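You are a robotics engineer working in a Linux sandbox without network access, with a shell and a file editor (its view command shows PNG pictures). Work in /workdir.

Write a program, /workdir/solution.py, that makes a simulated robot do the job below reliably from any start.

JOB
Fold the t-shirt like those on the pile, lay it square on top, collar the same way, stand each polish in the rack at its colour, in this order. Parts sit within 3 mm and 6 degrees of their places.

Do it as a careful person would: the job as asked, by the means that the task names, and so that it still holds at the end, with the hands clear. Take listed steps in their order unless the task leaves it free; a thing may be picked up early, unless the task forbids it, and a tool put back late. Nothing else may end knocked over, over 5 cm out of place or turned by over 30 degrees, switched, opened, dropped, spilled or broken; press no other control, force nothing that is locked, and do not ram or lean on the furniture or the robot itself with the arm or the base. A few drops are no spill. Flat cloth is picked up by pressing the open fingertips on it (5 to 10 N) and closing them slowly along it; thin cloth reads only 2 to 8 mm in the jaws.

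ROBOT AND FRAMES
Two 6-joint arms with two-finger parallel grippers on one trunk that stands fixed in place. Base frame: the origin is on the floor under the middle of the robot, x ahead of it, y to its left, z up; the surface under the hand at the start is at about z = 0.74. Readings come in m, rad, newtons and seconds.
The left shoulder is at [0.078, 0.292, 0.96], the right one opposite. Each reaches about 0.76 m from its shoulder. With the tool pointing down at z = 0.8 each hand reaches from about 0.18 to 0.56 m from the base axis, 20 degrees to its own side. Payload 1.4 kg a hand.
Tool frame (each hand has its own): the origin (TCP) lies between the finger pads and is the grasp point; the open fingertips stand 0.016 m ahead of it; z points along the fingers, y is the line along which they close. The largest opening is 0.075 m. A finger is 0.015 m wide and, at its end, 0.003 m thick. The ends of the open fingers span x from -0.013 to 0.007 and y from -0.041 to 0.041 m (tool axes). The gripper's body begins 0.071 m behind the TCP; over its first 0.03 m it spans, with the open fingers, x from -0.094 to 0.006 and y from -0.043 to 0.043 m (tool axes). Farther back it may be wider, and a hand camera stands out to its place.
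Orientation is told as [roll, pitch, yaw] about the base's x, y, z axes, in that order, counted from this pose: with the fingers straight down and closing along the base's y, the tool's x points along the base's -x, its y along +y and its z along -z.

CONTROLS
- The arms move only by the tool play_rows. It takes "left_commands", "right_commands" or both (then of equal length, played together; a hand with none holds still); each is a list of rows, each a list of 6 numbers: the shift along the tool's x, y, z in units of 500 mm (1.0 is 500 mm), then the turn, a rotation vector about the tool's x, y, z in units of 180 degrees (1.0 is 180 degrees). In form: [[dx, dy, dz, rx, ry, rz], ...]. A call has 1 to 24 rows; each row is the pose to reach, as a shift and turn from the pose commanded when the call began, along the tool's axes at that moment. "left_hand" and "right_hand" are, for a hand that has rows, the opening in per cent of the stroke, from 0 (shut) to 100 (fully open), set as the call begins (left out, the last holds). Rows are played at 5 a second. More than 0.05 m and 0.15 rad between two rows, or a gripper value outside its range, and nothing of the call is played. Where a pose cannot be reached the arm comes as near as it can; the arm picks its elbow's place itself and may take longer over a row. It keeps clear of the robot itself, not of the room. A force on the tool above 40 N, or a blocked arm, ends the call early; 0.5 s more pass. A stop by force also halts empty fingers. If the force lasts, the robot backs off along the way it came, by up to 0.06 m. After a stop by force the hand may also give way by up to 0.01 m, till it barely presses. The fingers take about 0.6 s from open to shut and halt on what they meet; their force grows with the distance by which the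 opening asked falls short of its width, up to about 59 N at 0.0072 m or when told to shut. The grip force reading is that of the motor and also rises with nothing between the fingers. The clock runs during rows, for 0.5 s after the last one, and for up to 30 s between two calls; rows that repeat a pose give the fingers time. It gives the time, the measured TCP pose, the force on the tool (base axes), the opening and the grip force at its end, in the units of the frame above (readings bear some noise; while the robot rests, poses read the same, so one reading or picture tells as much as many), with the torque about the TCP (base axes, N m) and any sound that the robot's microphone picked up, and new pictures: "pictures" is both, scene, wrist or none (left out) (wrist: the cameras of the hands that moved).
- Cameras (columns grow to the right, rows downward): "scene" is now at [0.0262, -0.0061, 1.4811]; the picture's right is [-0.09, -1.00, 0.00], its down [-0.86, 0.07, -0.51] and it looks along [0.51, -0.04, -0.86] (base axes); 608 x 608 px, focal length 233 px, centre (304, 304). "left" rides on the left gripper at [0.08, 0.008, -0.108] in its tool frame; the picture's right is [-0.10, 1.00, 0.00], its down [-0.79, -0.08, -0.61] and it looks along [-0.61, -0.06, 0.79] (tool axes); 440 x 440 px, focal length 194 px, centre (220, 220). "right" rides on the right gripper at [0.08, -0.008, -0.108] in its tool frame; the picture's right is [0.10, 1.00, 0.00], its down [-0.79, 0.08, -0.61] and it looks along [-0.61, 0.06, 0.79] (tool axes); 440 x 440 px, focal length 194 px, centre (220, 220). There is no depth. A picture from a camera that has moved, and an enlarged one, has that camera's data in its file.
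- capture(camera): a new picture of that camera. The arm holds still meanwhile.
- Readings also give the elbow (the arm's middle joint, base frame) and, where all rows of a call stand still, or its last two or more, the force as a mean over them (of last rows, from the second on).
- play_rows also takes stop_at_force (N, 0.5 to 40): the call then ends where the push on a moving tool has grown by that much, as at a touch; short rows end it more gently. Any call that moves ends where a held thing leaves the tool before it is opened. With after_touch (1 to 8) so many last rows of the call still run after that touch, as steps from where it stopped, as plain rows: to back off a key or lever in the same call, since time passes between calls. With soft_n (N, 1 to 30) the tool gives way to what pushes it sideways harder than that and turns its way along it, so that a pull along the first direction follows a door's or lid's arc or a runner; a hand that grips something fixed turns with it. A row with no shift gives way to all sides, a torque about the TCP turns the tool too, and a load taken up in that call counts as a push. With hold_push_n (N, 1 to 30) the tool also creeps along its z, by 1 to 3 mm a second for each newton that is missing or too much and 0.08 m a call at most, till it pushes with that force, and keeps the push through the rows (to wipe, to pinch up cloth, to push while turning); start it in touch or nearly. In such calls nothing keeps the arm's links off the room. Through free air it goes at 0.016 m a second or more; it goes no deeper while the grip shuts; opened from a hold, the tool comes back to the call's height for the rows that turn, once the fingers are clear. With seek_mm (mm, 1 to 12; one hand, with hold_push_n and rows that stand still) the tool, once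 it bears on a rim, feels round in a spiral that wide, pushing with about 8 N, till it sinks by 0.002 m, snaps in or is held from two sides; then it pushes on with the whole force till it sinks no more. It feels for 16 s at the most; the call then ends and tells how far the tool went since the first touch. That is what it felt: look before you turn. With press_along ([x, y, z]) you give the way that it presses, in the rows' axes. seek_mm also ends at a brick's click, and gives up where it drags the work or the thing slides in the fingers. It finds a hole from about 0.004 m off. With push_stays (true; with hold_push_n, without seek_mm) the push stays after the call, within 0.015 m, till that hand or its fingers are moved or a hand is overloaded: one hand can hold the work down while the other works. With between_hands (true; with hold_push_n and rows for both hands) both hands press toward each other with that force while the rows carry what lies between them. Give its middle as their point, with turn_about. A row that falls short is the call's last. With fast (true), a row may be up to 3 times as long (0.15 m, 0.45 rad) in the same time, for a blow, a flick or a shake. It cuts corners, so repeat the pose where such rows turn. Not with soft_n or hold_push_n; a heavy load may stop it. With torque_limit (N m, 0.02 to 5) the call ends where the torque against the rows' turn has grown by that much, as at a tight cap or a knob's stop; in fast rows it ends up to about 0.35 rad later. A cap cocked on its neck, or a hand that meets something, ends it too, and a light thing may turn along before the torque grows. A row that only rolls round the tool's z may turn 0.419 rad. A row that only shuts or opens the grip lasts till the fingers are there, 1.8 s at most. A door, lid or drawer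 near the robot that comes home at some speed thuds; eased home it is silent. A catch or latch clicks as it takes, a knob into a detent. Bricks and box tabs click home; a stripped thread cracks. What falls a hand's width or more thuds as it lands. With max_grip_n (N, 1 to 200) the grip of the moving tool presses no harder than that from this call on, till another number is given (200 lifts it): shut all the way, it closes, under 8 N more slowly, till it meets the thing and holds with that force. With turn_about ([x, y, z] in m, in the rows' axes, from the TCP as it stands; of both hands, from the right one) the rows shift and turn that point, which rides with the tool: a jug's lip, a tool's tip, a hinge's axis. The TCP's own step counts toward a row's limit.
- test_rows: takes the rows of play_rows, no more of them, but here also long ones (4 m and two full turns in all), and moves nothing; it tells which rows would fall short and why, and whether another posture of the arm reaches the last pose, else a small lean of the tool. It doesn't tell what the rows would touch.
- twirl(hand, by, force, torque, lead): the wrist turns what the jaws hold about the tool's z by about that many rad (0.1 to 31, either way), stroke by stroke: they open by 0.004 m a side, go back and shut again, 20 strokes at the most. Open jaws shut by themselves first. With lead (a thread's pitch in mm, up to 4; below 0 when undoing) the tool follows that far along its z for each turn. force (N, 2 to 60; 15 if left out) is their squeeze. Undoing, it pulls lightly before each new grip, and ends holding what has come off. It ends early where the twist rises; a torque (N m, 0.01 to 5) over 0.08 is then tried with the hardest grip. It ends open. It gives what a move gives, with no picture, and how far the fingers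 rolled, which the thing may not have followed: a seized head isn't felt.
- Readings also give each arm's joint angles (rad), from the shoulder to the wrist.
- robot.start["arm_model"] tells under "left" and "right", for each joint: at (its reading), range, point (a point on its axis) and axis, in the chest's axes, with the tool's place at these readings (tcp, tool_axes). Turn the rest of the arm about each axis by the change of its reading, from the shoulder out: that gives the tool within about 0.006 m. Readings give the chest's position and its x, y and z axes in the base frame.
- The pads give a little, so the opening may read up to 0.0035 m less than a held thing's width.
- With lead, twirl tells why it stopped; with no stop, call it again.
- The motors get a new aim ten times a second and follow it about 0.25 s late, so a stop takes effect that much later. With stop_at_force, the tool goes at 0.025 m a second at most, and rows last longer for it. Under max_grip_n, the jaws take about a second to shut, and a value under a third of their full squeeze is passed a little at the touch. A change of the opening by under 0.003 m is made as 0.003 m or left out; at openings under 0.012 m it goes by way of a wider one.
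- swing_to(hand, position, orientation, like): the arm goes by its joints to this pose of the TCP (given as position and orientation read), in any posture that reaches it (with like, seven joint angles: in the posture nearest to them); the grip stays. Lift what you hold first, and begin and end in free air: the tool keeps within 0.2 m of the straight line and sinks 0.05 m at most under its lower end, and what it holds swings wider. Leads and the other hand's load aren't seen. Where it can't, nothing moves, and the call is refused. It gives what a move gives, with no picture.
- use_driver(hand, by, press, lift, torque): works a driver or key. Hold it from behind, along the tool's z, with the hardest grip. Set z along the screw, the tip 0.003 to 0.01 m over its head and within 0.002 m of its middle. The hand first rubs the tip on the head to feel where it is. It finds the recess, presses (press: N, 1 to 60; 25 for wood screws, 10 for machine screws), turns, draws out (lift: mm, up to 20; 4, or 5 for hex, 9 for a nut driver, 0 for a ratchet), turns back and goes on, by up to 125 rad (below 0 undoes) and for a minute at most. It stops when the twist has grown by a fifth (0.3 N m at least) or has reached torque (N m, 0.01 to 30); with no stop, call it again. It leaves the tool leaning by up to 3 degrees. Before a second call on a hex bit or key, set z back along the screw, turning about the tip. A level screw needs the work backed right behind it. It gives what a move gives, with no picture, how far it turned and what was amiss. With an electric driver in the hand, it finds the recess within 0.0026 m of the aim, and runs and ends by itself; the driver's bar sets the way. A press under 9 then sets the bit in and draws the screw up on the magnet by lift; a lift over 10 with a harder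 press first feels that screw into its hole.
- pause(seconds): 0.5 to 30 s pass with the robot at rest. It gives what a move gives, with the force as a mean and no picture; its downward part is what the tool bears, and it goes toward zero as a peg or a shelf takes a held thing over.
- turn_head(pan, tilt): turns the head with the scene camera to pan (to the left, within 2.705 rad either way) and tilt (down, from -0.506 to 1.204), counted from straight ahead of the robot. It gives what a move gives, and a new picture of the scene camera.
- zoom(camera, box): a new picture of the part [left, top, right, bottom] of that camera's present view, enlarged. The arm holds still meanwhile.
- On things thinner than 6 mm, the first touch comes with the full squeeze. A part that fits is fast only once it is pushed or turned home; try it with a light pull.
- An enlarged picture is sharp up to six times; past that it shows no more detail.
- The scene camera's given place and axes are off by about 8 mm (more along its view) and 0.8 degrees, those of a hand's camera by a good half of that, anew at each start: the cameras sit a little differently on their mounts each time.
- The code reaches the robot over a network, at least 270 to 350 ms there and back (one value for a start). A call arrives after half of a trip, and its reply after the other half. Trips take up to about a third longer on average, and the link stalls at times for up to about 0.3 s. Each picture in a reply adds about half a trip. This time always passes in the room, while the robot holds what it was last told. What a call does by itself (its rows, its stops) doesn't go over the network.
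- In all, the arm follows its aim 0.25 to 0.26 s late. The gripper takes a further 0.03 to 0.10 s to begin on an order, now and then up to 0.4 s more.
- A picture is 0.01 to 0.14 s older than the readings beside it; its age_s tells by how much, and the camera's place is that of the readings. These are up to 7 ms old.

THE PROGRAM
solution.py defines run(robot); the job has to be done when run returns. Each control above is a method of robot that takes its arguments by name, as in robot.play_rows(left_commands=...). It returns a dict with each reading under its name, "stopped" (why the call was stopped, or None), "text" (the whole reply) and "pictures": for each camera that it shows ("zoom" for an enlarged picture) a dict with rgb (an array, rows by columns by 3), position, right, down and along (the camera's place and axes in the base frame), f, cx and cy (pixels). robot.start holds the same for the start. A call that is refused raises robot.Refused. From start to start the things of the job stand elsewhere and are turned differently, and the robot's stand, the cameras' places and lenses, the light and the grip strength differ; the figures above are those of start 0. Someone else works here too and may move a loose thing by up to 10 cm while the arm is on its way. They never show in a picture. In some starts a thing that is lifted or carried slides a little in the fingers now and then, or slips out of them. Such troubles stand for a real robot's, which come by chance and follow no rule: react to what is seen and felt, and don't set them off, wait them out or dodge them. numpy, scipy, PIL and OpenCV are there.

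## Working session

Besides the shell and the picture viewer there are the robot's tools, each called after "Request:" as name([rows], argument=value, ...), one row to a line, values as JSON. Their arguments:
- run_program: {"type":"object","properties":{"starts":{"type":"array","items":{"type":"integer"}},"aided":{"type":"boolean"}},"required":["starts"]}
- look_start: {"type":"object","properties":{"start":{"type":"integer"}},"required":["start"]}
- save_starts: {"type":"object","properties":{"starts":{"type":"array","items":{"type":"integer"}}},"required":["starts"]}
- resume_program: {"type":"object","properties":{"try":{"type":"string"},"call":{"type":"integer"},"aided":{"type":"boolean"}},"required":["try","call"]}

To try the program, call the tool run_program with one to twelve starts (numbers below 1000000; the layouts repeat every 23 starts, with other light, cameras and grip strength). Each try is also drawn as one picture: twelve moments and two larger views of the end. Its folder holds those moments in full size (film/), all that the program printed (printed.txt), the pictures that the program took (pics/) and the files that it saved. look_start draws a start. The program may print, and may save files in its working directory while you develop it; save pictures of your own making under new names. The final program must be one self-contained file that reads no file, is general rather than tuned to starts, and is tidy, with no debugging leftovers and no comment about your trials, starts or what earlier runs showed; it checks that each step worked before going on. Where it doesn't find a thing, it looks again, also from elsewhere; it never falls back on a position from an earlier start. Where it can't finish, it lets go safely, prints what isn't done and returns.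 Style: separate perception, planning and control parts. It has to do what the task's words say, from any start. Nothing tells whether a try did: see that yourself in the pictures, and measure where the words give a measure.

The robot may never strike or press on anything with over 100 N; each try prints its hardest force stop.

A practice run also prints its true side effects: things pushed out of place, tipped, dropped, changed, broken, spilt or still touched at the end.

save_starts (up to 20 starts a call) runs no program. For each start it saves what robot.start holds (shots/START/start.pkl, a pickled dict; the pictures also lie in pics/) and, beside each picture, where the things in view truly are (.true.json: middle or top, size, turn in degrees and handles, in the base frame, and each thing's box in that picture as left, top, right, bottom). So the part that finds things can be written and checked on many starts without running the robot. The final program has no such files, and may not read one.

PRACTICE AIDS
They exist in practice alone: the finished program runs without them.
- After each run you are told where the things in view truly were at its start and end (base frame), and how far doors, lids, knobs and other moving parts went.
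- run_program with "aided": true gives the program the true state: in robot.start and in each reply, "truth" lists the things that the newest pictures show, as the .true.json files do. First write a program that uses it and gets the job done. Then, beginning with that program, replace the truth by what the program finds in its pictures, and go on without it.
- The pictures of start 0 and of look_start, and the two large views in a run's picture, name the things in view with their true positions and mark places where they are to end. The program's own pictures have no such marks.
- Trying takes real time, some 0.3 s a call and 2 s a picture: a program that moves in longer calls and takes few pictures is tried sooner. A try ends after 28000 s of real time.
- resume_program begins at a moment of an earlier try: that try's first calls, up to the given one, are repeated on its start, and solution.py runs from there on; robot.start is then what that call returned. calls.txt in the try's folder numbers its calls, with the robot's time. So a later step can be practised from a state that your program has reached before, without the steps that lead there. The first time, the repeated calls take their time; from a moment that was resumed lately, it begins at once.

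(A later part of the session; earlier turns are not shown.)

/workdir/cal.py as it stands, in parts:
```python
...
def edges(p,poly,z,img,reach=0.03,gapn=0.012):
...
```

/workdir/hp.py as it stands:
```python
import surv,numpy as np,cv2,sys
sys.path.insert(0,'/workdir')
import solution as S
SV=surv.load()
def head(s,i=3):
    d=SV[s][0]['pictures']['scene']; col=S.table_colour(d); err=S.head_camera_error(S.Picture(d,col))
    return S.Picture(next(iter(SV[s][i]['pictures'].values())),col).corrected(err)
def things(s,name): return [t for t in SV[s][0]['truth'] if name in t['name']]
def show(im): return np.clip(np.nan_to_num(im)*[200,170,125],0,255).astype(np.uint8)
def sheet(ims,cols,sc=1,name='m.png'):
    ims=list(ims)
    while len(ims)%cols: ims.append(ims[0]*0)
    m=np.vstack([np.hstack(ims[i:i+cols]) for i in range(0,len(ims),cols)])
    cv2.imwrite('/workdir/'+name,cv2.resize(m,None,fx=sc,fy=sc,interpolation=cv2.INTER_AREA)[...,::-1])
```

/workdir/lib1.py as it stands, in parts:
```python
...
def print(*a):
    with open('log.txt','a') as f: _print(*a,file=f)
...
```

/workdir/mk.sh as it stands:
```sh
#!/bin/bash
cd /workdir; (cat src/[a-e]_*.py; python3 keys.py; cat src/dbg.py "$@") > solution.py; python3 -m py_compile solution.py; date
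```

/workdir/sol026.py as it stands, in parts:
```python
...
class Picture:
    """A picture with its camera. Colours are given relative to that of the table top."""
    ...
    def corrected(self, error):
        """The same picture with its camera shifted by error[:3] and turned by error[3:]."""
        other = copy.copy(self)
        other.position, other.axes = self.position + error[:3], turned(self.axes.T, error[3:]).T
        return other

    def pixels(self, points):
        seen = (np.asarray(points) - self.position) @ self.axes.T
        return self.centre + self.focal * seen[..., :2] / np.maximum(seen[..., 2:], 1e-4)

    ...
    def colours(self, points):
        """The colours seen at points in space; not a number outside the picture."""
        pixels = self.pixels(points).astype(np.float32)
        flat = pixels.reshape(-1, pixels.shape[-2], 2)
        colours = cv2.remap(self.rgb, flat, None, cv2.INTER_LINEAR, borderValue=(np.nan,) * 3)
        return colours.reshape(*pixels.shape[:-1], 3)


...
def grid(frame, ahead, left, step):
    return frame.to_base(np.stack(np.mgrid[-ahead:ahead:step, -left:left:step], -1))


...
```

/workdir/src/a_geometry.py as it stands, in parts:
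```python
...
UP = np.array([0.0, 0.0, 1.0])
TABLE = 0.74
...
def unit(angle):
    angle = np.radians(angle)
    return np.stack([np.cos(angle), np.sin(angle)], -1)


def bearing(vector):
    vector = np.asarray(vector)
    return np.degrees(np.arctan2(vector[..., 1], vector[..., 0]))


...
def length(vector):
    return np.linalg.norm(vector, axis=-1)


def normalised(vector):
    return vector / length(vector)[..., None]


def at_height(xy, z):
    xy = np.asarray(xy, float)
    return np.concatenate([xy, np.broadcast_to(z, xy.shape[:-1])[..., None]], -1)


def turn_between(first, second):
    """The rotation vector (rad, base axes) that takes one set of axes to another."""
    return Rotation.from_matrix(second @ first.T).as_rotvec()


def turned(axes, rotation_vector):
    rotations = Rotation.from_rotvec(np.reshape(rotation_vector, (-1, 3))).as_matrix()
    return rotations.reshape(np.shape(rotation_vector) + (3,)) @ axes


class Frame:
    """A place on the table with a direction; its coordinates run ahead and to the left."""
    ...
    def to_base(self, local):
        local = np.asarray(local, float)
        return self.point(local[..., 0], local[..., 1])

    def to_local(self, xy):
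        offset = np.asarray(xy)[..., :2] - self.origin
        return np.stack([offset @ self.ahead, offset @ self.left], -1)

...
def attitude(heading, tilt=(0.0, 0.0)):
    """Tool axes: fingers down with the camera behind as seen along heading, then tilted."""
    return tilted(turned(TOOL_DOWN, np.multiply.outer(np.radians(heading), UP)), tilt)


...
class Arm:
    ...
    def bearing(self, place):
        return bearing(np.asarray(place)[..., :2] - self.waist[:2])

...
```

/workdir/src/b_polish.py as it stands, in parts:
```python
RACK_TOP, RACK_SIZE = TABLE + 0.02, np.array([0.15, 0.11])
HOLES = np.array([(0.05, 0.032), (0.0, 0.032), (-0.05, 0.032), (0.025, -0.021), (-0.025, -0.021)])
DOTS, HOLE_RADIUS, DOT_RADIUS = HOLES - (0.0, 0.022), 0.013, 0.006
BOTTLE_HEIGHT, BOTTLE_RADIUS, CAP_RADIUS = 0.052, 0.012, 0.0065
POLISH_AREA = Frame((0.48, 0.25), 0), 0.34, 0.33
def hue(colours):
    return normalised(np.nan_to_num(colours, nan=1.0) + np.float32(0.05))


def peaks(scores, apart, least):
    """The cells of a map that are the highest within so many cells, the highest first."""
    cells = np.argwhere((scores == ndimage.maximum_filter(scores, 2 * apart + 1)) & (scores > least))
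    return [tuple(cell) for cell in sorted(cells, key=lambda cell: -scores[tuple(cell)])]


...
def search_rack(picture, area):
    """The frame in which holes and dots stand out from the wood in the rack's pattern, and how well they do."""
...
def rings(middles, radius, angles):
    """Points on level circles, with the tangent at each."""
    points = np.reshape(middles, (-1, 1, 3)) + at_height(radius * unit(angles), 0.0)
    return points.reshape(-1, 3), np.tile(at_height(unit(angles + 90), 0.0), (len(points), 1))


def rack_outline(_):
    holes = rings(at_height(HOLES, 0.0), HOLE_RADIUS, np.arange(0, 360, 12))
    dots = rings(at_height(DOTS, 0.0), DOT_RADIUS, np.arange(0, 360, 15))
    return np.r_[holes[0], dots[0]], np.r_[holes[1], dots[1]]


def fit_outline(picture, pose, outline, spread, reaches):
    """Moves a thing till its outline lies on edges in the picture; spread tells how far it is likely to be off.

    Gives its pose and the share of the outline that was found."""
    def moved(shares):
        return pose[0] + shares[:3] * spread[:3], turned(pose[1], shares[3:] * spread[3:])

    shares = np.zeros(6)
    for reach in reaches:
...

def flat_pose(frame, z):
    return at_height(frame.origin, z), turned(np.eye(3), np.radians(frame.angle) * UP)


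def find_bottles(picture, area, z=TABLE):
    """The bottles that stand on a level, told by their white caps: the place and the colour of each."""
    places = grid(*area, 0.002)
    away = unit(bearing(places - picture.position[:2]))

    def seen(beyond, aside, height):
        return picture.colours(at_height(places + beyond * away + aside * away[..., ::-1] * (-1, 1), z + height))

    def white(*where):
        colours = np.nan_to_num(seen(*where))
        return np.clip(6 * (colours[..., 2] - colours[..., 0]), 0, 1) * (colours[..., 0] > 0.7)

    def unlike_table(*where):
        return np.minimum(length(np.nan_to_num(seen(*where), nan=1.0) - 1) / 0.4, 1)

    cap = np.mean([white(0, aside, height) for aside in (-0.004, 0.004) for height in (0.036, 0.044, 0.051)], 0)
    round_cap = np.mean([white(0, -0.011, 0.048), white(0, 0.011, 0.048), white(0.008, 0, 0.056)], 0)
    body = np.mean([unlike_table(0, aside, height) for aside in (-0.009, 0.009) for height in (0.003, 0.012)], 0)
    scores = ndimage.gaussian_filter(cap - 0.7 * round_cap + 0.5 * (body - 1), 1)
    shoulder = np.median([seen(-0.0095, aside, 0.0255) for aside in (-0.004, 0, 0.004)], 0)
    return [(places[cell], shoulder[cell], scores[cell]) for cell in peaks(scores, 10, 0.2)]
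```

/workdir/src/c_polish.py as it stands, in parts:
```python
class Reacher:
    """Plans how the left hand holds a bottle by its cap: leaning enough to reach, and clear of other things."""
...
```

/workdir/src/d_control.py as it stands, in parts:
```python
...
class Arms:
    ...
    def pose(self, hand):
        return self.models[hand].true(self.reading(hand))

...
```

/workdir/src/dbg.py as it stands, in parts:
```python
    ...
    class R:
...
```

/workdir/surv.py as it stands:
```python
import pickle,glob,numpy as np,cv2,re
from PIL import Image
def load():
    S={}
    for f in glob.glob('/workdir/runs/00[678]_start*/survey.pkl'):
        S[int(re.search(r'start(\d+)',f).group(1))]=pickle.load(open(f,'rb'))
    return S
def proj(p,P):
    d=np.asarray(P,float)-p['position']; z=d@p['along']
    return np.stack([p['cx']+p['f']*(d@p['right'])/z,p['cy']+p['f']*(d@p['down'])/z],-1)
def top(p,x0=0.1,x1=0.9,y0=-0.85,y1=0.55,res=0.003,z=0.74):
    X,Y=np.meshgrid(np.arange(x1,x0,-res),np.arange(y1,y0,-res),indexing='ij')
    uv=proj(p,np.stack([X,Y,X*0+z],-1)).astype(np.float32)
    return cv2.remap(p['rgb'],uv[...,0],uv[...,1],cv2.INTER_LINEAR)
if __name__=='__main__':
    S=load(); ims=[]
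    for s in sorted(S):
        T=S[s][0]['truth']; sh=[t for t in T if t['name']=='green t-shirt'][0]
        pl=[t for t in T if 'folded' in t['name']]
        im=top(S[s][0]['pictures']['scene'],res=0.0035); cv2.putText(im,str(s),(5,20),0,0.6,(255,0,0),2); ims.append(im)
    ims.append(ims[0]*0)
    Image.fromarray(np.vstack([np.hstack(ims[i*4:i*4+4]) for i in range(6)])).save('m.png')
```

```bash
cd /workdir; cat > ws.py <<'E'
import pickle,sys,numpy as np,cv2
from hp import S,sheet,show
def shots(run,s): return pickle.load(open(f'/workdir/runs/{run}_start{s}/record.pkl','rb'))['shots']
def pic(sh,k='zoom'): return S.Picture(sh[k],sh['colour']).corrected(sh['error'])
E
python3 - <<'E'
from ws import *
ims=[]
for s in (12,0,5):
    for sh in shots('027',s)[:4]:
        ims.append(sh['zoom']['rgb']); print(s,sh['tag'],sh['lean'],sh['zoom']['rgb'].shape,sh['zoom']['f'])
sheet(ims,4,0.85)
E
for s in 0 5 14; do grep -m1 -B12 -A3 SEEK runs/027_start$s/log.txt | grep -v truth | cut -c1-200; done
```

```text
12 pre 30.0 (440, 440, 3) 387.2
12 grip 30.0 (440, 440, 3) 387.2
12 hover 30.0 (440, 440, 3) 387.2
12 in 30.0 (440, 440, 3) 387.2
0 pre 52.0 (440, 440, 3) 387.2
0 grip 52.0 (440, 440, 3) 387.2
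0 hover 52.0 (440, 440, 3) 387.2
0 in 52.0 (440, 440, 3) 387.2
5 pre 48.0 (440, 440, 3) 387.2
5 grip 48.0 (440, 440, 3) 387.2
5 hover 48.0 (440, 440, 3) 387.2
5 in 48.0 (440, 440, 3) 387.2
  51.0 run:1374 l4 p [0.73  0.276 0.809] err [-4 -1 -1] rot [0 1 0] F [-14   0   0] gap 13.9 28 
SETTLE [3.5 0.9 1.3] [-0.2 -0.8 -0.3]
  52.2 run:1374 l2 p [0.735 0.275 0.813] err [-2 -2  2] rot [0 0 0] F [-2  0  0] gap 13.9 28 
SETTLE [-1.4  1.  -2.7] [-0.   0.3  0.1]
  53.6 run:1374 l2 p [0.735 0.276 0.813] err [ 0 -2  4] rot [0 0 0] F [-9  0  2] gap 13.9 28 
SETTLE [-2.3  0.2 -2.7] [ 0.   0.8 -0. ]
  54.6 shot:1337 l1 p [0.735 0.276 0.812] err [ 0 -2  3] rot [0 0 0] F [-1 -1  1] gap 13.9 29 
  56.5 run:1377 l2 p [0.735 0.276 0.804] err [ 0 -2  4] rot [0 0 0] F [-1  0  0] gap 13.9 28 
  64.3 run:1379 l3 p [0.741 0.275 0.79 ] err [  7  -4 -11] rot [-1 -5  0] F [3 0 0] gap 13.9 29 stopped in row 3 (left hand): it sank and bears again, or is held from two sides; the commanded pose is 
    TEXT ['the left tool went since the first touch: [0.0039, 0.0001, -0.0085]', 'stopped in row 3 (left hand): it sank and bears again, or is held from two sides; the commanded pose is now the measur
SEEK [  5.7  -1.6 -13.9] [ 7.8 -1.6  5.8]
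  65.5 shot:1337 l1 p [0.741 0.275 0.79 ] err [0 0 0] rot [0 0 0] F [2 0 0] gap 13.9 28 
  46.4 run:1372 l2 p [0.497 0.357 0.848] err [-4  0 -4] rot [0 0 0] F [ 2  0 -3] gap 13.9 27 
  48.6 run:1373 l6 p [0.745 0.298 0.867] err [1 3 9] rot [ 0 -1  0] F [-8 -1 -2] gap 13.6 27 
  50.3 run:1374 l4 p [0.744 0.295 0.811] err [0 0 1] rot [0 0 0] F [3 0 1] gap 13.6 27 
SETTLE [ 0.4 -0.4 -1.2] [-0.2 -0.1 -0.1]
  51.7 run:1374 l2 p [0.744 0.295 0.81 ] err [-1  0  1] rot [0 0 0] F [ 9  0 -1] gap 13.6 27 
SETTLE [ 0.5  0.2 -0.1] [-0.2 -0.1 -0.1]
  52.8 shot:1337 l1 p [0.743 0.295 0.809] err [-1  1  1] rot [0 0 0] F [-1  0  1] gap 13.6 26 
  54.7 run:1377 l2 p [0.744 0.295 0.802] err [0 0 3] rot [0 0 0] F [0 0 0] gap 13.6 26 
  64.6 run:1379 l3 p [0.749 0.294 0.786] err [  4   0 -13] rot [-1 -7 -1] F [0 0 0] gap 13.6 26 stopped in row 3 (left hand): it sank and bears again, or is held from two sides; the commanded pose is 
    TEXT ['the left tool went since the first touch: [0.0036, -0.0009, -0.0086]', 'stopped in row 3 (left hand): it sank and bears again, or is held from two sides; the commanded pose is now the measu
SEEK [  4.8  -0.5 -16.2] [ 5.  -0.8  2.3]
  65.6 shot:1337 l1 p [0.749 0.294 0.786] err [0 0 0] rot [0 0 0] F [0 1 0] gap 13.6 26 
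  50.5 run:1374 l4 p [0.731 0.25  0.814] err [-1 -1  4] rot [0 0 0] F [0 0 0] gap 13.7 29 
SETTLE [ 1.4  0.5 -4.4] [-0.1 -0.1 -0.1]
  51.9 run:1374 l2 p [0.731 0.251 0.807] err [-3 -1  2] rot [0 1 0] F [-4 -1  1] gap 13.7 29 
SETTLE [1.9 0.1 2.5] [-0.2 -0.5 -0.1]
  53.1 run:1374 l2 p [0.734 0.25  0.809] err [-2 -1  2] rot [0 0 0] F [-1  0  1] gap 13.7 29 
SETTLE [-1.   0.8  0.4] [-0.   0.2  0.2]
  54.1 shot:1337 l1 p [0.734 0.25  0.809] err [-2 -1  1] rot [0 0 0] F [-1  1  1] gap 13.7 29 
  56.0 run:1377 l2 p [0.735 0.251 0.803] err [-1 -1  4] rot [0 0 0] F [1 0 0] gap 13.7 29 
  75.3 run:1379 l3 p [0.742 0.252 0.794] err [ 4  1 -5] rot [ -2 -13  -2] F [-4 -2  8] gap 14.1 29 
    TEXT ['the left tool went since the first touch: [-0.0002, 0.0002, -0.0017]']
SEEK [ 6.4  1.7 -9.4] [ 8.9  1.5 10. ]
  76.3 shot:1337 l1 p [0.742 0.252 0.794] err [ 4  1 -4] rot [ -1 -13  -2] F [-3 -1  8] gap 14.1 30 
```

View /workdir/m.png

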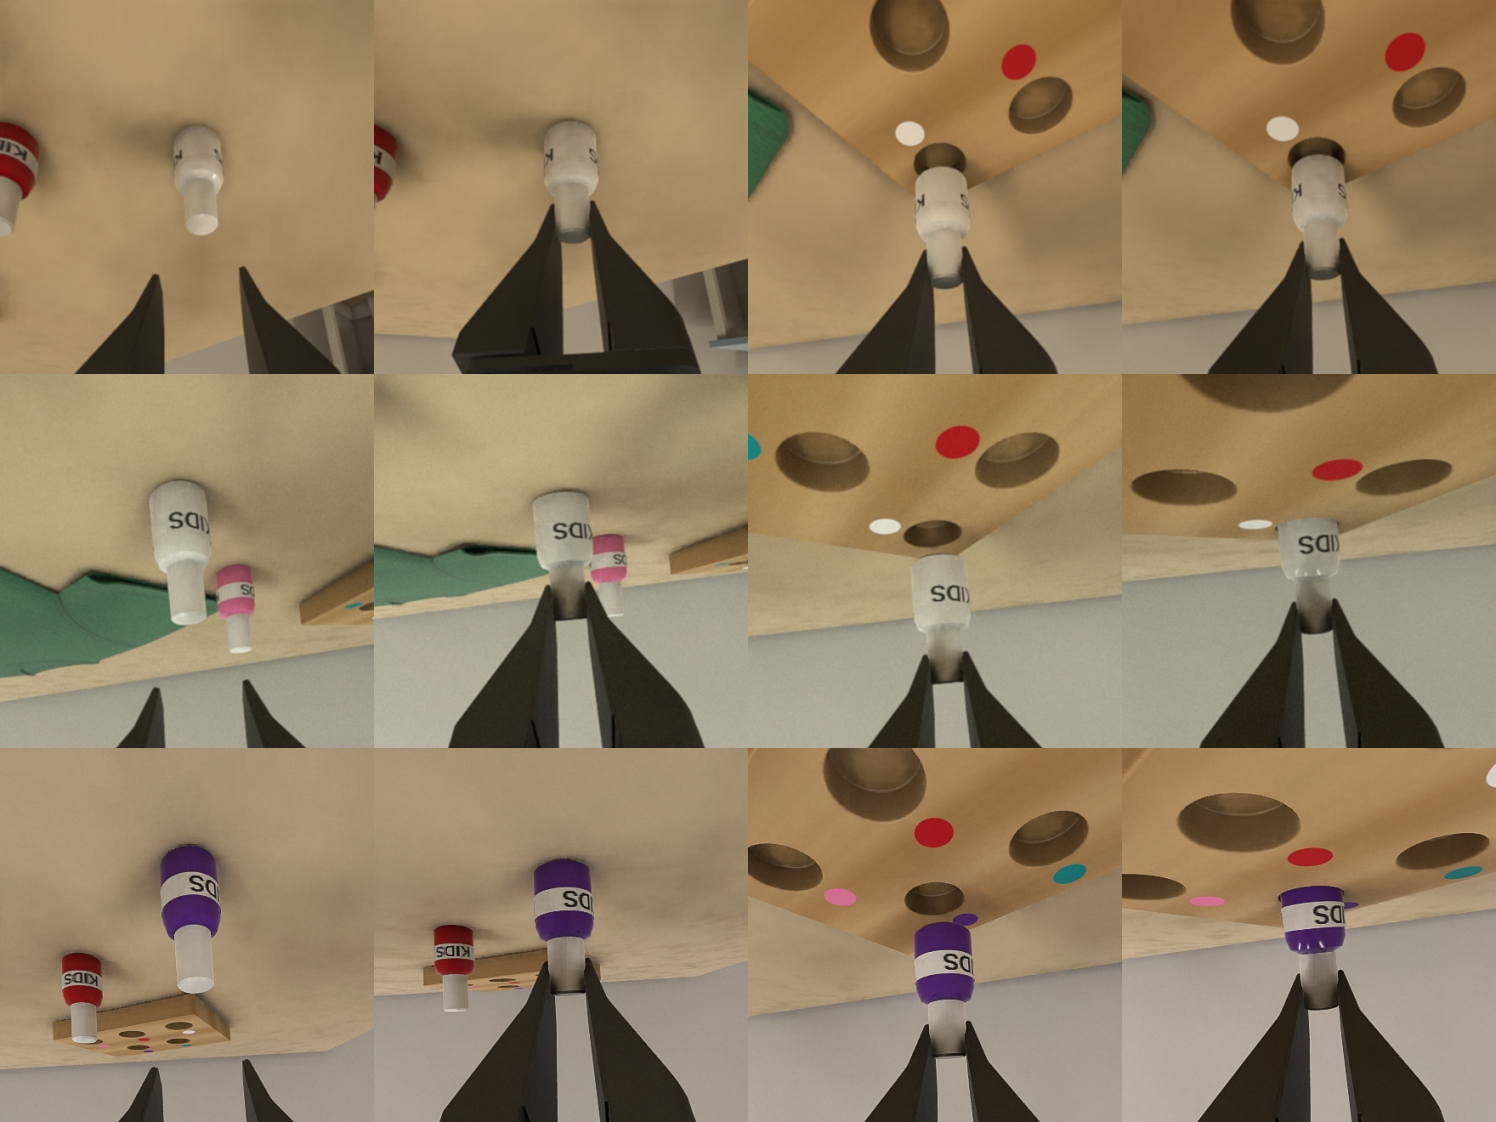

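```bash
cd /workdir; python3 - <<'E'
from ws import *
ims=[]
for s,i in ((5,1),(14,1),(14,2)):
    sh=shots('027',s)[i]; p=pic(sh)
    place,ax=sh['pose']
    if i==1:
        base=place+ax@S.Reacher.PAD; base[2]=0.74
    else: base=place+ax@S.Reacher.PAD-0.045*S.UP
    away=S.unit(S.bearing(base[:2]-p.position[:2])); side=np.r_[away[1],-away[0],0]
    z,a=np.mgrid[0.065:-0.015:-0.0001,-0.022:0.022:0.0001]
    im=show(p.colours(base+a[...,None]*side+z[...,None]*S.UP)).copy()
    for zz in range(-10,61,5): cv2.line(im,(0,int((65-zz)*10)),(30 if zz%10 else 440,int((65-zz)*10)),(0,0,255),1); cv2.putText(im,str(zz),(2,int((65-zz)*10)-2),0,0.4,(0,0,255))
    for aa in (-12,0,12): cv2.line(im,(220+aa*10,700),(220+aa*10,799),(0,0,255),1)
    ims.append(im); print(p.position-base)
sheet(ims,3)
E
```

```text
[-0.1395 -0.0047  0.0605]
[-0.1248  0.0616  0.0632]
[-0.1217  0.0674  0.0644]
```

View /workdir/m.png

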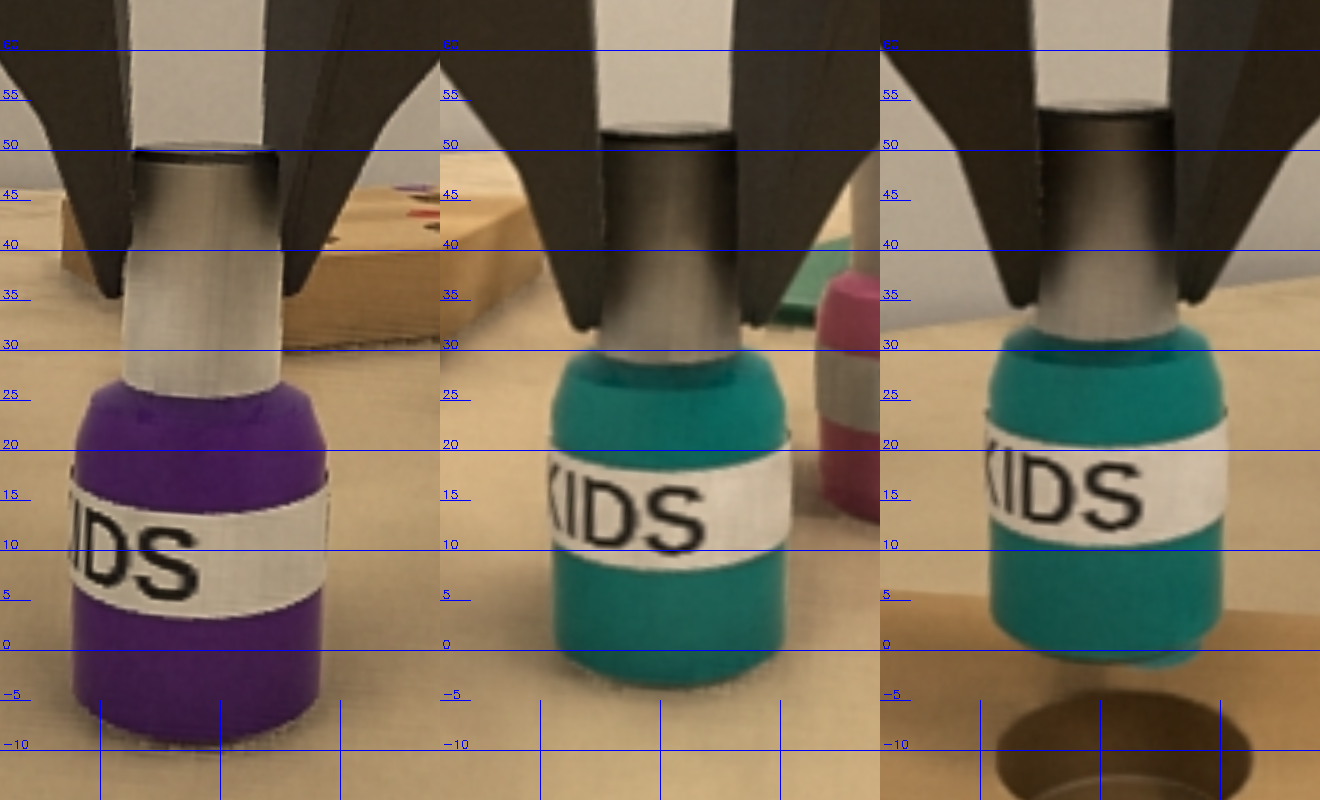

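```bash
cd /workdir; python3 - <<'E'
s=open('src/b_polish.py').read()
s=s.replace('''def fit_outline(''','''def bottle_outline(viewpoint):
    """The sides of a bottle's body and cap, and the near half of its foot, as seen from a point in its own axes."""
    facing = bearing(viewpoint)
    points, tangents = rings((0, 0, 0.0004), BOTTLE_RADIUS - 0.0007, facing + np.linspace(-65, 65, 21))
    for radius, heights in ((BOTTLE_RADIUS, (0.003, 0.009)), (BOTTLE_RADIUS + 0.0003, (0.013, 0.02)), (CAP_RADIUS, (0.0325, 0.0355))):
        graze = np.degrees(np.arccos(radius / length(viewpoint[:2])))
        sides, _ = rings(np.outer(np.linspace(*heights, 7), UP), radius, facing + np.array([-graze, graze]))
        points, tangents = np.r_[points, sides], np.r_[tangents, np.tile(UP, (len(sides), 1))]
    for height in LABEL:
        band = rings((0, 0, height), BOTTLE_RADIUS + 0.0003, facing + np.linspace(-65, 65, 11))
        points, tangents = np.r_[points, band[0]], np.r_[tangents, band[1]]
    return points, tangents


def fit_outline(''')
s=s.replace('BOTTLE_HEIGHT, BOTTLE_RADIUS, CAP_RADIUS = 0.052, 0.012, 0.0065','BOTTLE_HEIGHT, BOTTLE_RADIUS, CAP_RADIUS, LABEL = 0.052, 0.012, 0.0073, (0.0112, 0.0212)')
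open('src/b_polish.py','w').write(s)
E
./mk.sh x5.py; cat >> ws.py <<'E'
def draw(im,p,pose,outline,k=1,col=(0,0,255)):
    pts,_=outline((p.position-pose[0])@pose[1])
    for u in p.pixels(pose[0]+pts@pose[1].T): cv2.circle(im,tuple(np.rint(((u+0.5)*k-0.5)*16).astype(int).tolist()),12,col,-1,cv2.LINE_AA,4)
E
python3 - <<'E'
from ws import *
np.set_printoptions(precision=2,suppress=True,linewidth=200)
ims=[]
for s in (12,0,5,14):
    sh=shots('027',s)[2]; p=pic(sh); place,ax=sh['pose']
    rack=S.Frame(sh['rack'],sh['rack'][2]); r0=S.flat_pose(rack,0.76)
    pr=pic(sh,'raw')
    rp,share=S.fit_outline(pr,r0,S.rack_outline,np.array([.006,.006,.004,.02,.02,.03]),(0.008,0.004,0.002,0.0012))
    rp2,share2=S.fit_outline(p,rp,S.rack_outline,np.array([.006,.006,.004,.02,.02,.03]),(0.002,0.0012))
    b0=(place+ax@S.Reacher.PAD-0.045*S.UP,np.eye(3))
    bp,sb=S.fit_outline(p,b0,S.bottle_outline,np.array([.006,.006,.004,.03,.03,0]),(0.007,0.004,0.002,0.001))
    bp2,sb2=S.fit_outline(pr,bp,S.bottle_outline,np.array([.006,.006,.004,.03,.03,0]),(0.002,0.0012))
    hole=rp[0]+rp[1]@np.r_[S.HOLES[sh['h']],0]; hole2=rp2[0]+rp2[1]@np.r_[S.HOLES[sh['h']],0]
    print(s,'rack',1000*(hole-sh['hole']-0.014*S.UP),np.degrees(S.turn_between(r0[1],rp[1])),round(share,2),'zoom',1000*(hole2-hole),round(share2,2),'bottle',1000*(bp[0]-b0[0]),np.degrees(S.turn_between(b0[1],bp[1])),round(sb,2),'raw',1000*(bp2[0]-bp[0]),'rel',1000*(bp[0]-hole))
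    im=cv2.resize(sh['zoom']['rgb'],None,fx=1.6,fy=1.6,interpolation=cv2.INTER_CUBIC)
    draw(im,p,rp,S.rack_outline,1.6); draw(im,p,bp,S.bottle_outline,1.6,(255,255,0)); ims.append(im[:560])
sheet(ims,2)
E
```

```text
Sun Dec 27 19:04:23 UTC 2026
12 rack [-3.22  3.75 -1.1 ] [-0.53  0.42 -0.14] 0.6 zoom [ 0.17 -0.3   0.76] 0.4 bottle [-5.44  4.43  1.69] [1.17 0.58 0.  ] 0.54 raw [-2.64  0.43  2.1 ] rel [-1.41 -0.14 13.37]
0 rack [ 6.51 -1.11 -4.46] [-0.93  0.56 -0.57] 0.49 zoom [ 1.3  -0.24 -0.39] 0.42 bottle [ 1.74  0.47 -3.83] [-0.35  0.07  0.  ] 0.31 raw [ 1.02  0.09 -0.66] rel [-2.75  1.31 14.52]
5 rack [-2.97  1.6  -3.12] [ 0.14 -0.3  -0.06] 0.58 zoom [-0.93 -0.13  0.16] 0.49 bottle [-2.74  3.04 -0.1 ] [ 1.75 -0.31  0.  ] 0.79 raw [-0.94  0.38  0.95] rel [-0.33  1.69 14.69]
14 rack [ 0.66 -3.52  0.88] [-1.17  0.36 -0.96] 0.62 zoom [-0.07  0.22  0.1 ] 0.48 bottle [ 4.57 -3.18  1.34] [0.56 0.08 0.  ] 0.88 raw [0.   0.06 0.42] rel [ 4.93 -0.45 11.97]
```

View /workdir/m.png

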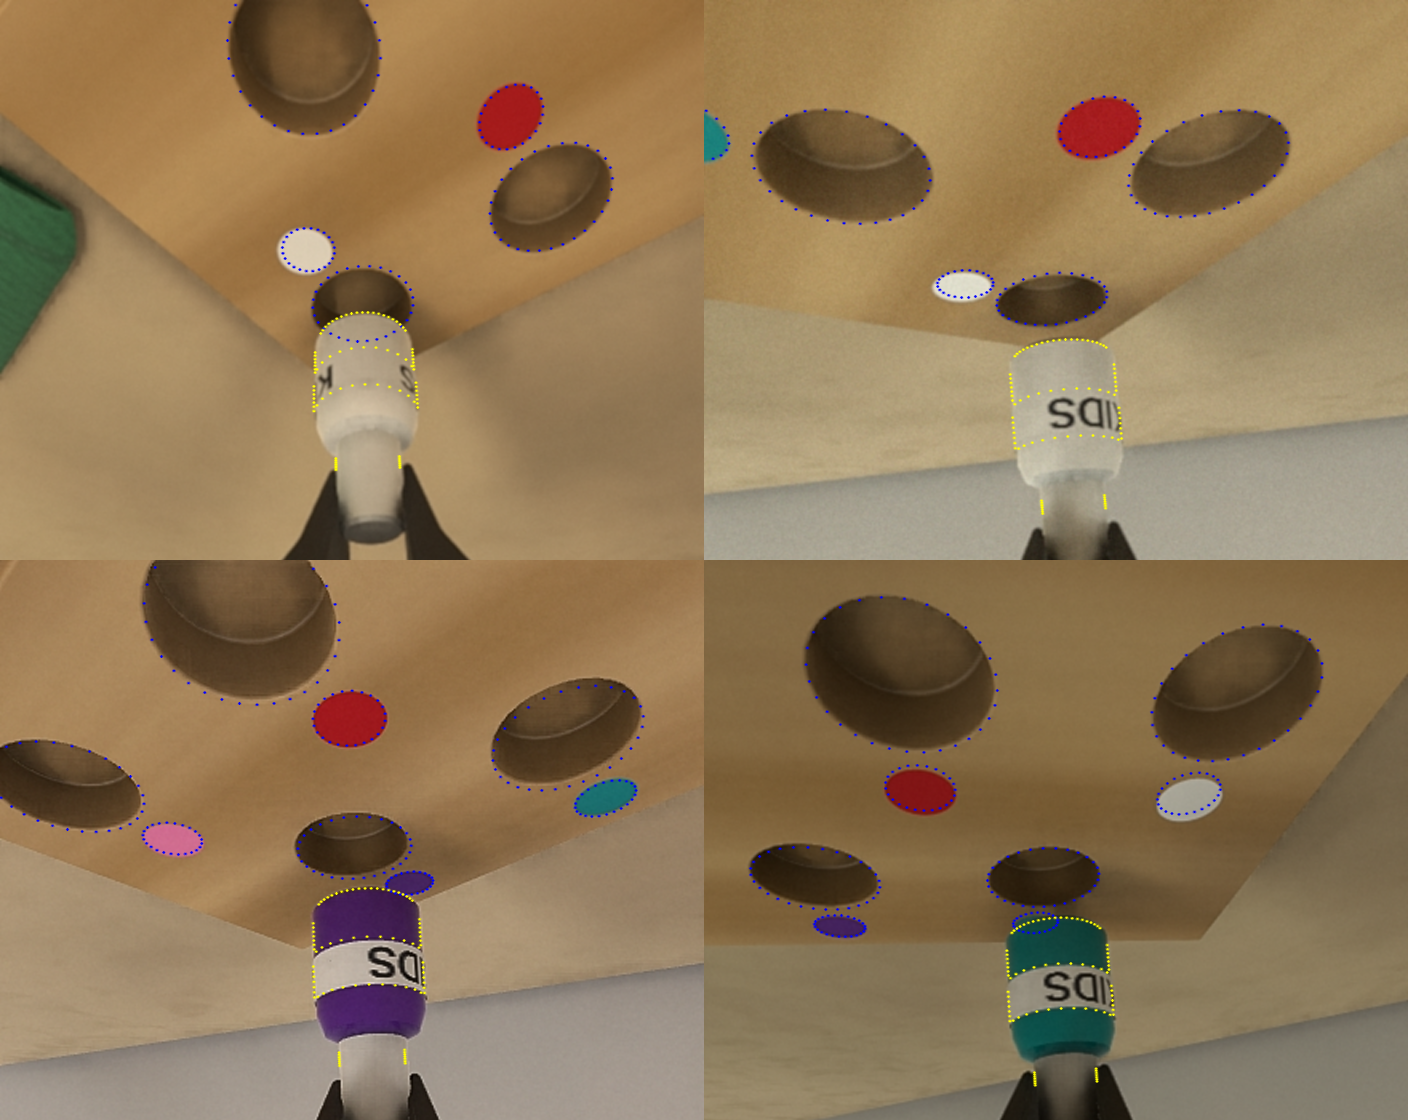

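```bash
cd /workdir; python3 - <<'E'
s=open('src/b_polish.py').read()
a=s.index('def fit_outline'); b=s.index('def flat_pose')
new='''def edge_planes(picture, points, tangents, reach):
    """Looks for the edge within reach of each point of an outline.

    Gives which points have one, and the normals of the planes through the camera that touch those edges."""
    rays = points - picture.position
    across = normalised(np.cross(tangents, rays))
    pixel = length(rays).mean() / picture.focal
    blur, offsets = max(pixel, reach / 6), np.linspace(-1.5 * reach, 1.5 * reach, 61)
    lines = rays[:, None] + offsets[:, None] * across[:, None]
    colours = np.mean([picture.colours(picture.position + lines + along * tangents[:, None])
                       for along in np.linspace(-0.0006, 0.0006, 5)], 0)
    sigma = blur / (offsets[1] - offsets[0])
    slopes = ndimage.gaussian_filter1d(hue(colours) * 2 + np.sqrt(colours), sigma, axis=1, order=1, mode="nearest")
    steps = np.nan_to_num(2.5 * sigma * length(slopes))
    summit = (steps >= ndimage.maximum_filter1d(steps, 5, axis=1)) & (abs(offsets) <= reach) & (steps > 0.025)
    best = (summit * np.sqrt(steps) * np.exp(-0.5 * (offsets / reach) ** 2)).argmax(1)
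    rows = np.nonzero(summit.any(1))[0]
    return rows, normalised(np.cross(tangents[rows], lines[rows, best[rows]]))


def fit_outline(picture, pose, outline, spread, reaches):
    """Moves a thing till its outline lies on edges in the picture; spread tells how far it is likely to be off.

    Gives its pose and the share of the outline that was found."""
    def moved(shares):
        return pose[0] + shares[:3] * spread[:3], turned(pose[1], shares[3:] * spread[3:])

    shares = np.zeros(6)
    for reach in reaches:
        place, axes = moved(shares)
        points, tangents = outline((picture.position - place) @ axes)
        rows, planes = edge_planes(picture, place + points @ axes.T, tangents @ axes.T, reach)

        def misses(shares):
            place, axes = moved(shares)
            return ((place + points[rows] @ axes.T - picture.position) * planes).sum(1) / (0.2 * reach)

        def residuals(shares):
            off = misses(shares)
            return np.r_[off / np.sqrt(1 + off ** 2 / 2), shares]

        shares = optimize.least_squares(residuals, shares, max_nfev=12).x
    return moved(shares), np.sum(abs(misses(shares)) < 2) / len(points)


'''
open('src/b_polish.py','w').write(s[:a]+new+s[b:])
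E
./mk.sh x5.py; cat > t12.py <<'E'
from ws import *
from scipy import optimize
np.set_printoptions(precision=2,suppress=True,linewidth=200)
g=np.array([0.05,0.053,0.013,0.023,0.006,0.0003])
def outl(g):
    H=np.array([(g[0],0.032),(0,0.032),(-g[0],0.032),(g[0]/2,0.032-g[1]),(-g[0]/2,0.032-g[1])])
    def f(_):
        a=S.rings(S.at_height(H,0.0),g[2],np.arange(0,360,12)); b=S.rings(S.at_height(H-(0,g[3]),g[5]),g[4],np.arange(0,360,15))
        return np.r_[a[0],b[0]],np.r_[a[1],b[1]]
    return f
V=[]
for s in (12,0,5,14):
    for sh in shots('027',s)[2:4]:
        rack=S.Frame(sh['rack'],sh['rack'][2]); V.append([pic(sh,'raw'),pic(sh),S.flat_pose(rack,0.76)])
for it in range(3):
    D=[]
    for v in V:
        v[2],share=S.fit_outline(v[0],v[2],outl(g),np.array([.006,.006,.004,.03,.03,.03]),(0.008,0.004,0.002,0.0012) if it==0 else (0.002,0.0012))
        pts,tg=outl(g)(0); print(round(share,2),end=' ')
        D.append([S.edge_planes(p,v[2][0]+pts@v[2][1].T,tg@v[2][1].T,0.0012) for p in v[:2]])
    def res(x):
        pts,_=outl(g+x[:6]/1000)(0); out=[]
        for i,(v,d) in enumerate(zip(V,D)):
            m=x[6+6*i:12+6*i]; P=v[2][0]+m[:3]/1000+pts@S.turned(v[2][1],m[3:]/100).T
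            for p,(rows,pl) in zip(v[:2],d): out.append(((P[rows]-p.position)*pl).sum(1)/0.0002)
        return np.r_[np.concatenate(out),x[0]*100]
    r=optimize.least_squares(res,np.zeros(6+6*len(V)),loss='cauchy'); g=g+r.x[:6]/1000
    print(g*1000,np.median(abs(r.fun))*0.2)
E
python3 t12.py
```

```text
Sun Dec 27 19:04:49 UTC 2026
0.56 0.55 0.51 0.66 0.78 0.37 0.75 0.72 [0.04 0.05 0.01 0.02 0.01 0.  ] 0.002184327781710467
0.74 0.7 0.93 0.99 0.9 0.96 0.95 0.93 [ 0.04 -0.   -0.    0.   -0.   -0.  ] 0.0006370882440871287
0.81 0.93 0.93 0.95 0.93 0.96 0.93 1.0 [ 0.04 -0.   -0.    0.   -0.    0.  ] 0.00029477866791366046
```

```bash
cd /workdir; sed -i 's|pts,_=outl(g+x\[:6\]/1000)(0)|pts,_=outl(g+np.r_[0,x[1:6]]/1000)(0)|; s|out.append(((P\[rows\]-p.position)\*pl).sum(1)/0.0002)|out.append((S.normalised(P[rows]-p.position)*pl).sum(1)*0.12/0.0002)|' t12.py; python3 t12.py
```

```text
0.56 0.55 0.51 0.66 0.78 0.37 0.75 0.72 [50.   52.21 12.59 22.51  6.05  0.71] 0.11247905792882205
0.73 0.67 0.63 0.8 0.85 0.37 0.91 0.87 [50.   52.2  12.59 22.52  6.06  0.72] 0.11472804949431424
0.73 0.66 0.63 0.79 0.85 0.36 0.92 0.86 [50.   52.19 12.59 22.51  6.05  0.72] 0.11780807222498078
```

```bash
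cd /workdir; python3 - <<'E'
from hp import *
print([ (s,SV[s][0].get('left_position')) for s in (0,3)], SV[0][0].keys())
sheet([SV[s][0]['pictures']['scene']['rgb'][120:480,0:400] for s in (3,4,8,0,13,21)],3)
E
```

```text
[(0, [0.1228, 0.6, 0.9819]), (3, [0.1198, 0.5995, 0.9803])] dict_keys(['stopped', 'text', 'clock', 'left_position', 'left_orientation', 'left_ft_force', 'left_wrist_torque', 'left_finger_gap', 'left_finger_force', 'left_joint angles', 'left_elbow', 'right_position', 'right_orientation', 'right_ft_force', 'right_wrist_torque', 'right_finger_gap', 'right_finger_force', 'right_joint angles', 'right_elbow', 'chest position', 'chest axes', 'head pan, tilt', 'truth', 'pictures'])
```

View /workdir/m.png

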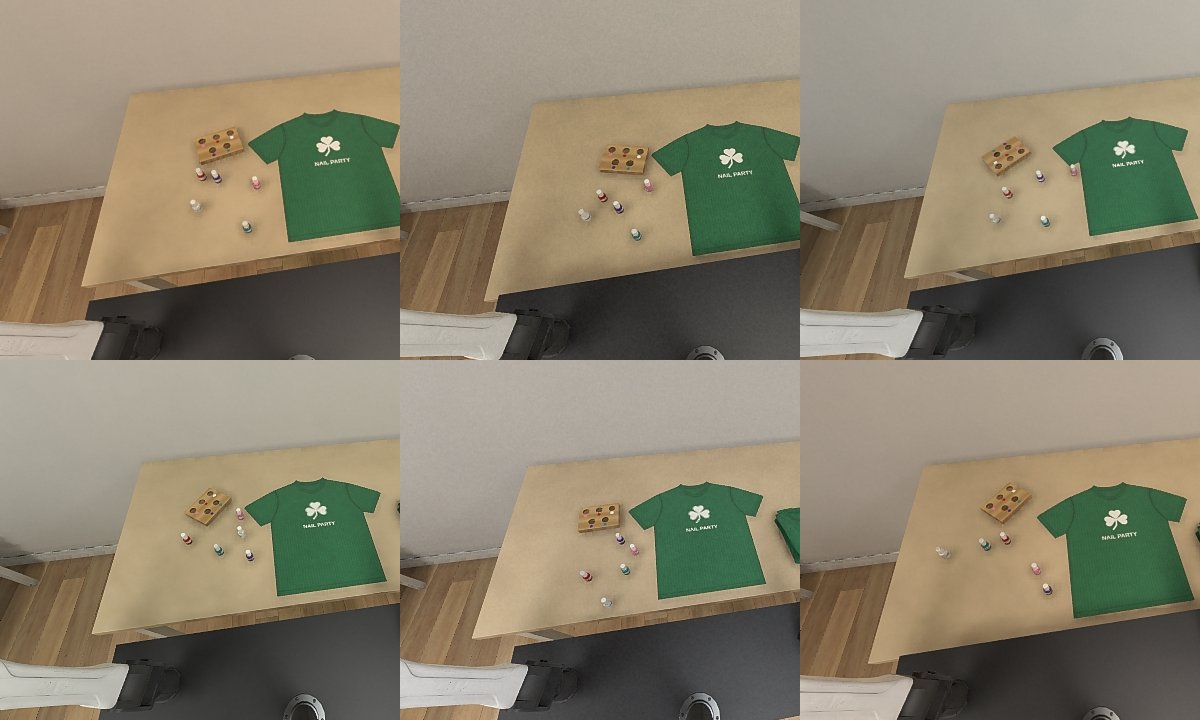

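```bash
cd /workdir; python3 - <<'E'
s=open('src/b_polish.py').read()
s=s.replace('''HOLES = np.array([(0.05, 0.032), (0.0, 0.032), (-0.05, 0.032), (0.025, -0.021), (-0.025, -0.021)])
DOTS, HOLE_RADIUS, DOT_RADIUS = HOLES - (0.0, 0.022), 0.013, 0.006''','''HOLES = np.array([(0.05, 0.032), (0.0, 0.032), (-0.05, 0.032), (0.025, -0.0202), (-0.025, -0.0202)])
DOTS, HOLE_RADIUS, HOLE_DEPTH, DOT_RADIUS = HOLES - (0.0, 0.0225), 0.0126, 0.013, 0.006''')
s=s.replace('rings(at_height(DOTS, 0.0), DOT_RADIUS','rings(at_height(DOTS, 0.0007), DOT_RADIUS')
a=s.index('def find_bottles')
s=s[:a]+'''class Rack:
    """The rack's frame, and how much of its outline was seen there."""

    def __init__(self, picture):
        frame, self.likeness = search_rack(picture, POLISH_AREA)
        (place, axes), _ = fit_outline(picture, flat_pose(frame, RACK_TOP), rack_outline,
                                       np.array([0.01, 0.01, 0, 0, 0, 0.1]), (0.005, 0.003, 0.002))
        self.frame = Frame(place, bearing(axes[:, 0]))
        self.seats = at_height(self.frame.to_base(HOLES), RACK_TOP - HOLE_DEPTH)
        self.colours = picture.colours(at_height(self.frame.to_base(DOTS), RACK_TOP)[None])[0]

    def covers(self, place, margin=0.0):
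        return (abs(self.frame.to_local(place)) < RACK_SIZE / 2 + margin).all(-1)


def find_bottles(picture, area, z=TABLE):
    """The bottles that stand on a level, told by their white caps: the place and the colour of each."""
    places = grid(*area, 0.002)
    away = unit(bearing(places - picture.position[:2]))

    def seen(beyond, aside, height):
        return picture.colours(at_height(places + beyond * away + aside * away[..., ::-1] * (-1, 1), z + height))

    def white(*where):
        colours = np.nan_to_num(seen(*where))
        return np.clip(6 * (colours[..., 2] - colours[..., 0]), 0, 1) * (colours[..., 0] > 0.7)

    def unlike_table(*where):
        return np.minimum(length(np.nan_to_num(seen(*where), nan=1.0) - 1) / 0.4, 1)

    cap = np.mean([white(0, aside, height) for aside in (-0.0045, 0.0045) for height in (0.036, 0.045, 0.053)], 0)
    round_cap = np.mean([white(0, -0.0115, 0.048), white(0, 0.0115, 0.048), white(0.008, 0, 0.056)], 0)
    body = np.mean([unlike_table(0, aside, height) for aside in (-0.009, 0.009) for height in (0.004, 0.024)], 0)
    scores = ndimage.gaussian_filter(cap - 0.7 * round_cap + 0.5 * (body - 1), 1)
    shoulder = np.median([seen(-0.011, aside, 0.0255) for aside in (-0.004, 0, 0.004)], 0)
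    return [(at_height(places[cell], z), shoulder[cell], scores[cell]) for cell in peaks(scores, 10, 0.55)]


def fit_bottle(picture, foot, axes=np.eye(3), held=False):
    """The pose of a bottle that is about at foot, and the share of its outline that was found."""
    spread = np.array([0.006, 0.006, 0.004, 0.025, 0.025, 0] if held else [0.008, 0.008, 0.003, 0.01, 0.01, 0])
    return fit_outline(picture, (foot, axes), bottle_outline, spread, (0.007, 0.004, 0.002, 0.001))


def fit_rack(picture, frame):
    spread = np.array([0.007, 0.007, 0.004, 0.02, 0.02, 0.03])
    return fit_outline(picture, flat_pose(frame, RACK_TOP), rack_outline, spread, (0.008, 0.004, 0.002, 0.0012))
'''
open('src/b_polish.py','w').write(s)
E
./mk.sh x5.py; cat > t13.py <<'E'
from ws import *
np.set_printoptions(precision=1,suppress=True,linewidth=200)
for s in (12,0,5,14):
    SH=shots('027',s)
    sh=SH[0]
    for k in ('raw','zoom'):
        p=pic(sh,k); B=S.find_bottles(p,(S.Frame(sh['src'],0),0.05,0.05)); bp,share=S.fit_bottle(p,sh['src'])
        print(s,'pre',k,[((1000*(b[0]-sh['src'])),round(b[2],2)) for b in B],1000*(bp[0]-sh['src']),round(share,2))
    for sh in SH[1:4]:
        place,ax=sh['pose']; out=[]
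        for k in ('raw','zoom'):
            p=pic(sh,k); R=S.turned(np.eye(3),S.turn_between(sh['pick' if sh['tag']=='grip' else 'put'][1],ax))
            bp,sb=S.fit_bottle(p,place+ax@S.Reacher.PAD-0.045*R[:,2],R,True)
            out+=[1000*((bp[0]-place)@ax@S.attitude(0,(sh['lean'],0)).T+[0,0,0]),np.degrees(S.turn_between(R,bp[1]))[:2],round(sb,2)]
            if sh['tag']!='grip':
                rp,sr=S.fit_rack(p,S.Frame(sh['rack'],sh['rack'][2])); out+=['rel',1000*(bp[0]-rp[0]-rp[1]@np.r_[S.HOLES[sh['h']],0]),round(sr,2),'|']
        print('   ',sh['tag'],*out)
E
python3 t13.py; python3 - <<'E'
from hp import *
for s in range(0,23,2):
    p=head(s,3); B=S.find_bottles(p,S.POLISH_AREA); T=np.array([t['centre'][:2] for t in things(s,'polish')])
    d=np.array([b[0][:2]-T[S.length(T-b[0][:2]).argmin()] for b in B]); print(s,len(B),round(min(b[2] for b in B),2),(1000*d.mean(0)).round(1),(1000*d.std(0)).round(1))
E
```

```text
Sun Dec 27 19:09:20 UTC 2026
12 pre raw [(array([-8.,  0.,  0.]), np.float32(0.78))] [-9.1 -2.2  4. ] 0.64
12 pre zoom [(array([-8.,  0.,  0.]), np.float32(0.74))] [-8.1 -0.9  1.8] 0.65
    grip [-10.6   3.8 -32.5] [ 1.2 -0.4] 0.65 [ -9.4   3.7 -33.9] [1.2 1. ] 0.71
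    hover [-10.8   3.5 -34.1] [1.5 1.9] 0.73 rel [-1.3  0.1 12.3] 0.72 | [-10.2   3.5 -34.2] [1.  0.6] 0.65 rel [-0.4  0.  11.6] 0.44 |
    in [-14.1   3.1 -32.4] [0.4 0.5] 0.68 rel [ 4.8 -1.3  3.2] 0.65 | [-12.5   3.  -33.2] [-0.2 -1.1] 0.65 rel [ 6.8 -1.5  1.7] 0.44 |
0 pre raw [(array([-10.,   2.,   0.]), np.float32(0.65))] [-5.  -0.8  0.8] 0.68
0 pre zoom [(array([-10.,   2.,   0.]), np.float32(0.69))] [-3.  -1.6 -0.9] 0.71
    grip [ -9.7   0.6 -37.4] [-0.1  1.1] 0.69 [ -8.9   0.5 -38. ] [-0.1  1.6] 0.75
    hover [ -5.7   0.4 -42.5] [0.  1.7] 0.61 rel [-1.1  1.  13.3] 0.62 | [ -8.2   0.9 -40.9] [ 0.6 -0.1] 0.71 rel [-3.5  1.8 14.6] 0.53 |
    in [-18.7   1.2 -31.7] [0.4 3.2] 0.62 rel [-2.8  0.4  0.5] 0.78 | [-17.9   1.3 -32.2] [-0.1  4.3] 0.62 rel [-1.8  0.3 -0.1] 0.5 |
5 pre raw [(array([-12.,   2.,   0.]), np.float32(0.84))] [-1.5  1.5  5.1] 0.54
5 pre zoom [(array([-12.,   2.,   0.]), np.float32(0.85))] [-1.   1.4  4.9] 0.55
    grip [ -7.5   2.2 -38.7] [-0.8  1.4] 0.78 [ -9.5   2.4 -37.6] [ 0.  -0.1] 0.81
    hover [ -9.2   2.  -37.5] [0.6 0. ] 0.84 rel [ 1.8  1.6 14.9] 0.86 | [ -9.5   2.2 -37.6] [ 1.  -0.8] 0.88 rel [ 1.5  1.8 15. ] 0.74 |
    in [-17.6   1.6 -33.6] [0.  2.4] 0.56 rel [ 0.5  4.5 -7. ] 0.33 | [-17.8   1.6 -32.9] [-0.8  0.5] 0.6 rel [-2.9  3.6 -7.6] 0.32 |
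14 pre raw [(array([-4., -2.,  0.]), np.float32(0.88)), (array([ 20., -50.,   0.]), np.float32(0.84))] [ 0.2 -4.5  0.2] 0.75
14 pre zoom [(array([-4., -2.,  0.]), np.float32(0.91)), (array([ 20., -50.,   0.]), np.float32(0.74))] [-0.3 -4.2  0.4] 0.76
    grip [ -4.8  -1.1 -34.2] [-1.3 -2.3] 0.78 [  0.8  -1.5 -37.7] [1.3 1.6] 0.85
    hover [ -4.1  -0.7 -34.6] [ 0.  -1.3] 0.74 rel [ 3.7  0.  13. ] 0.93 | [  0.   -1.2 -37. ] [0.9 1. ] 0.92 rel [ 7.4 -2.1 10.7] 0.75 |
    in [ -8.1  -1.6 -33.8] [-0.7  2.1] 0.67 rel [15.8 -0.8  2.3] 0.87 | [ -6.   -1.2 -35.4] [1.2 3.4] 0.86 rel [18.3 -1.7  1.2] 0.75 |
0 5 0.76 [1.6 3.6] [0.5 1. ]
2 5 0.74 [1.4 3.2] [0.5 0.7]
4 5 0.76 [-0.2  3. ] [1.2 0. ]
6 5 0.74 [-0.4  2.6] [1.  0.8]
8 5 0.7 [-0.   2.6] [1.3 1. ]
10 5 0.75 [0.6 3.2] [1.9 1. ]
12 5 0.77 [-0.6  3. ] [0.8 0.6]
14 5 0.77 [1.2 3.2] [0.7 0.7]
16 5 0.72 [1. 4.] [1.1 0.9]
18 5 0.73 [0.2 3. ] [0.7 0.9]
20 5 0.72 [1.6 3.6] [1.2 1. ]
22 5 0.73 [0.4 3.4] [1.  0.5]
```

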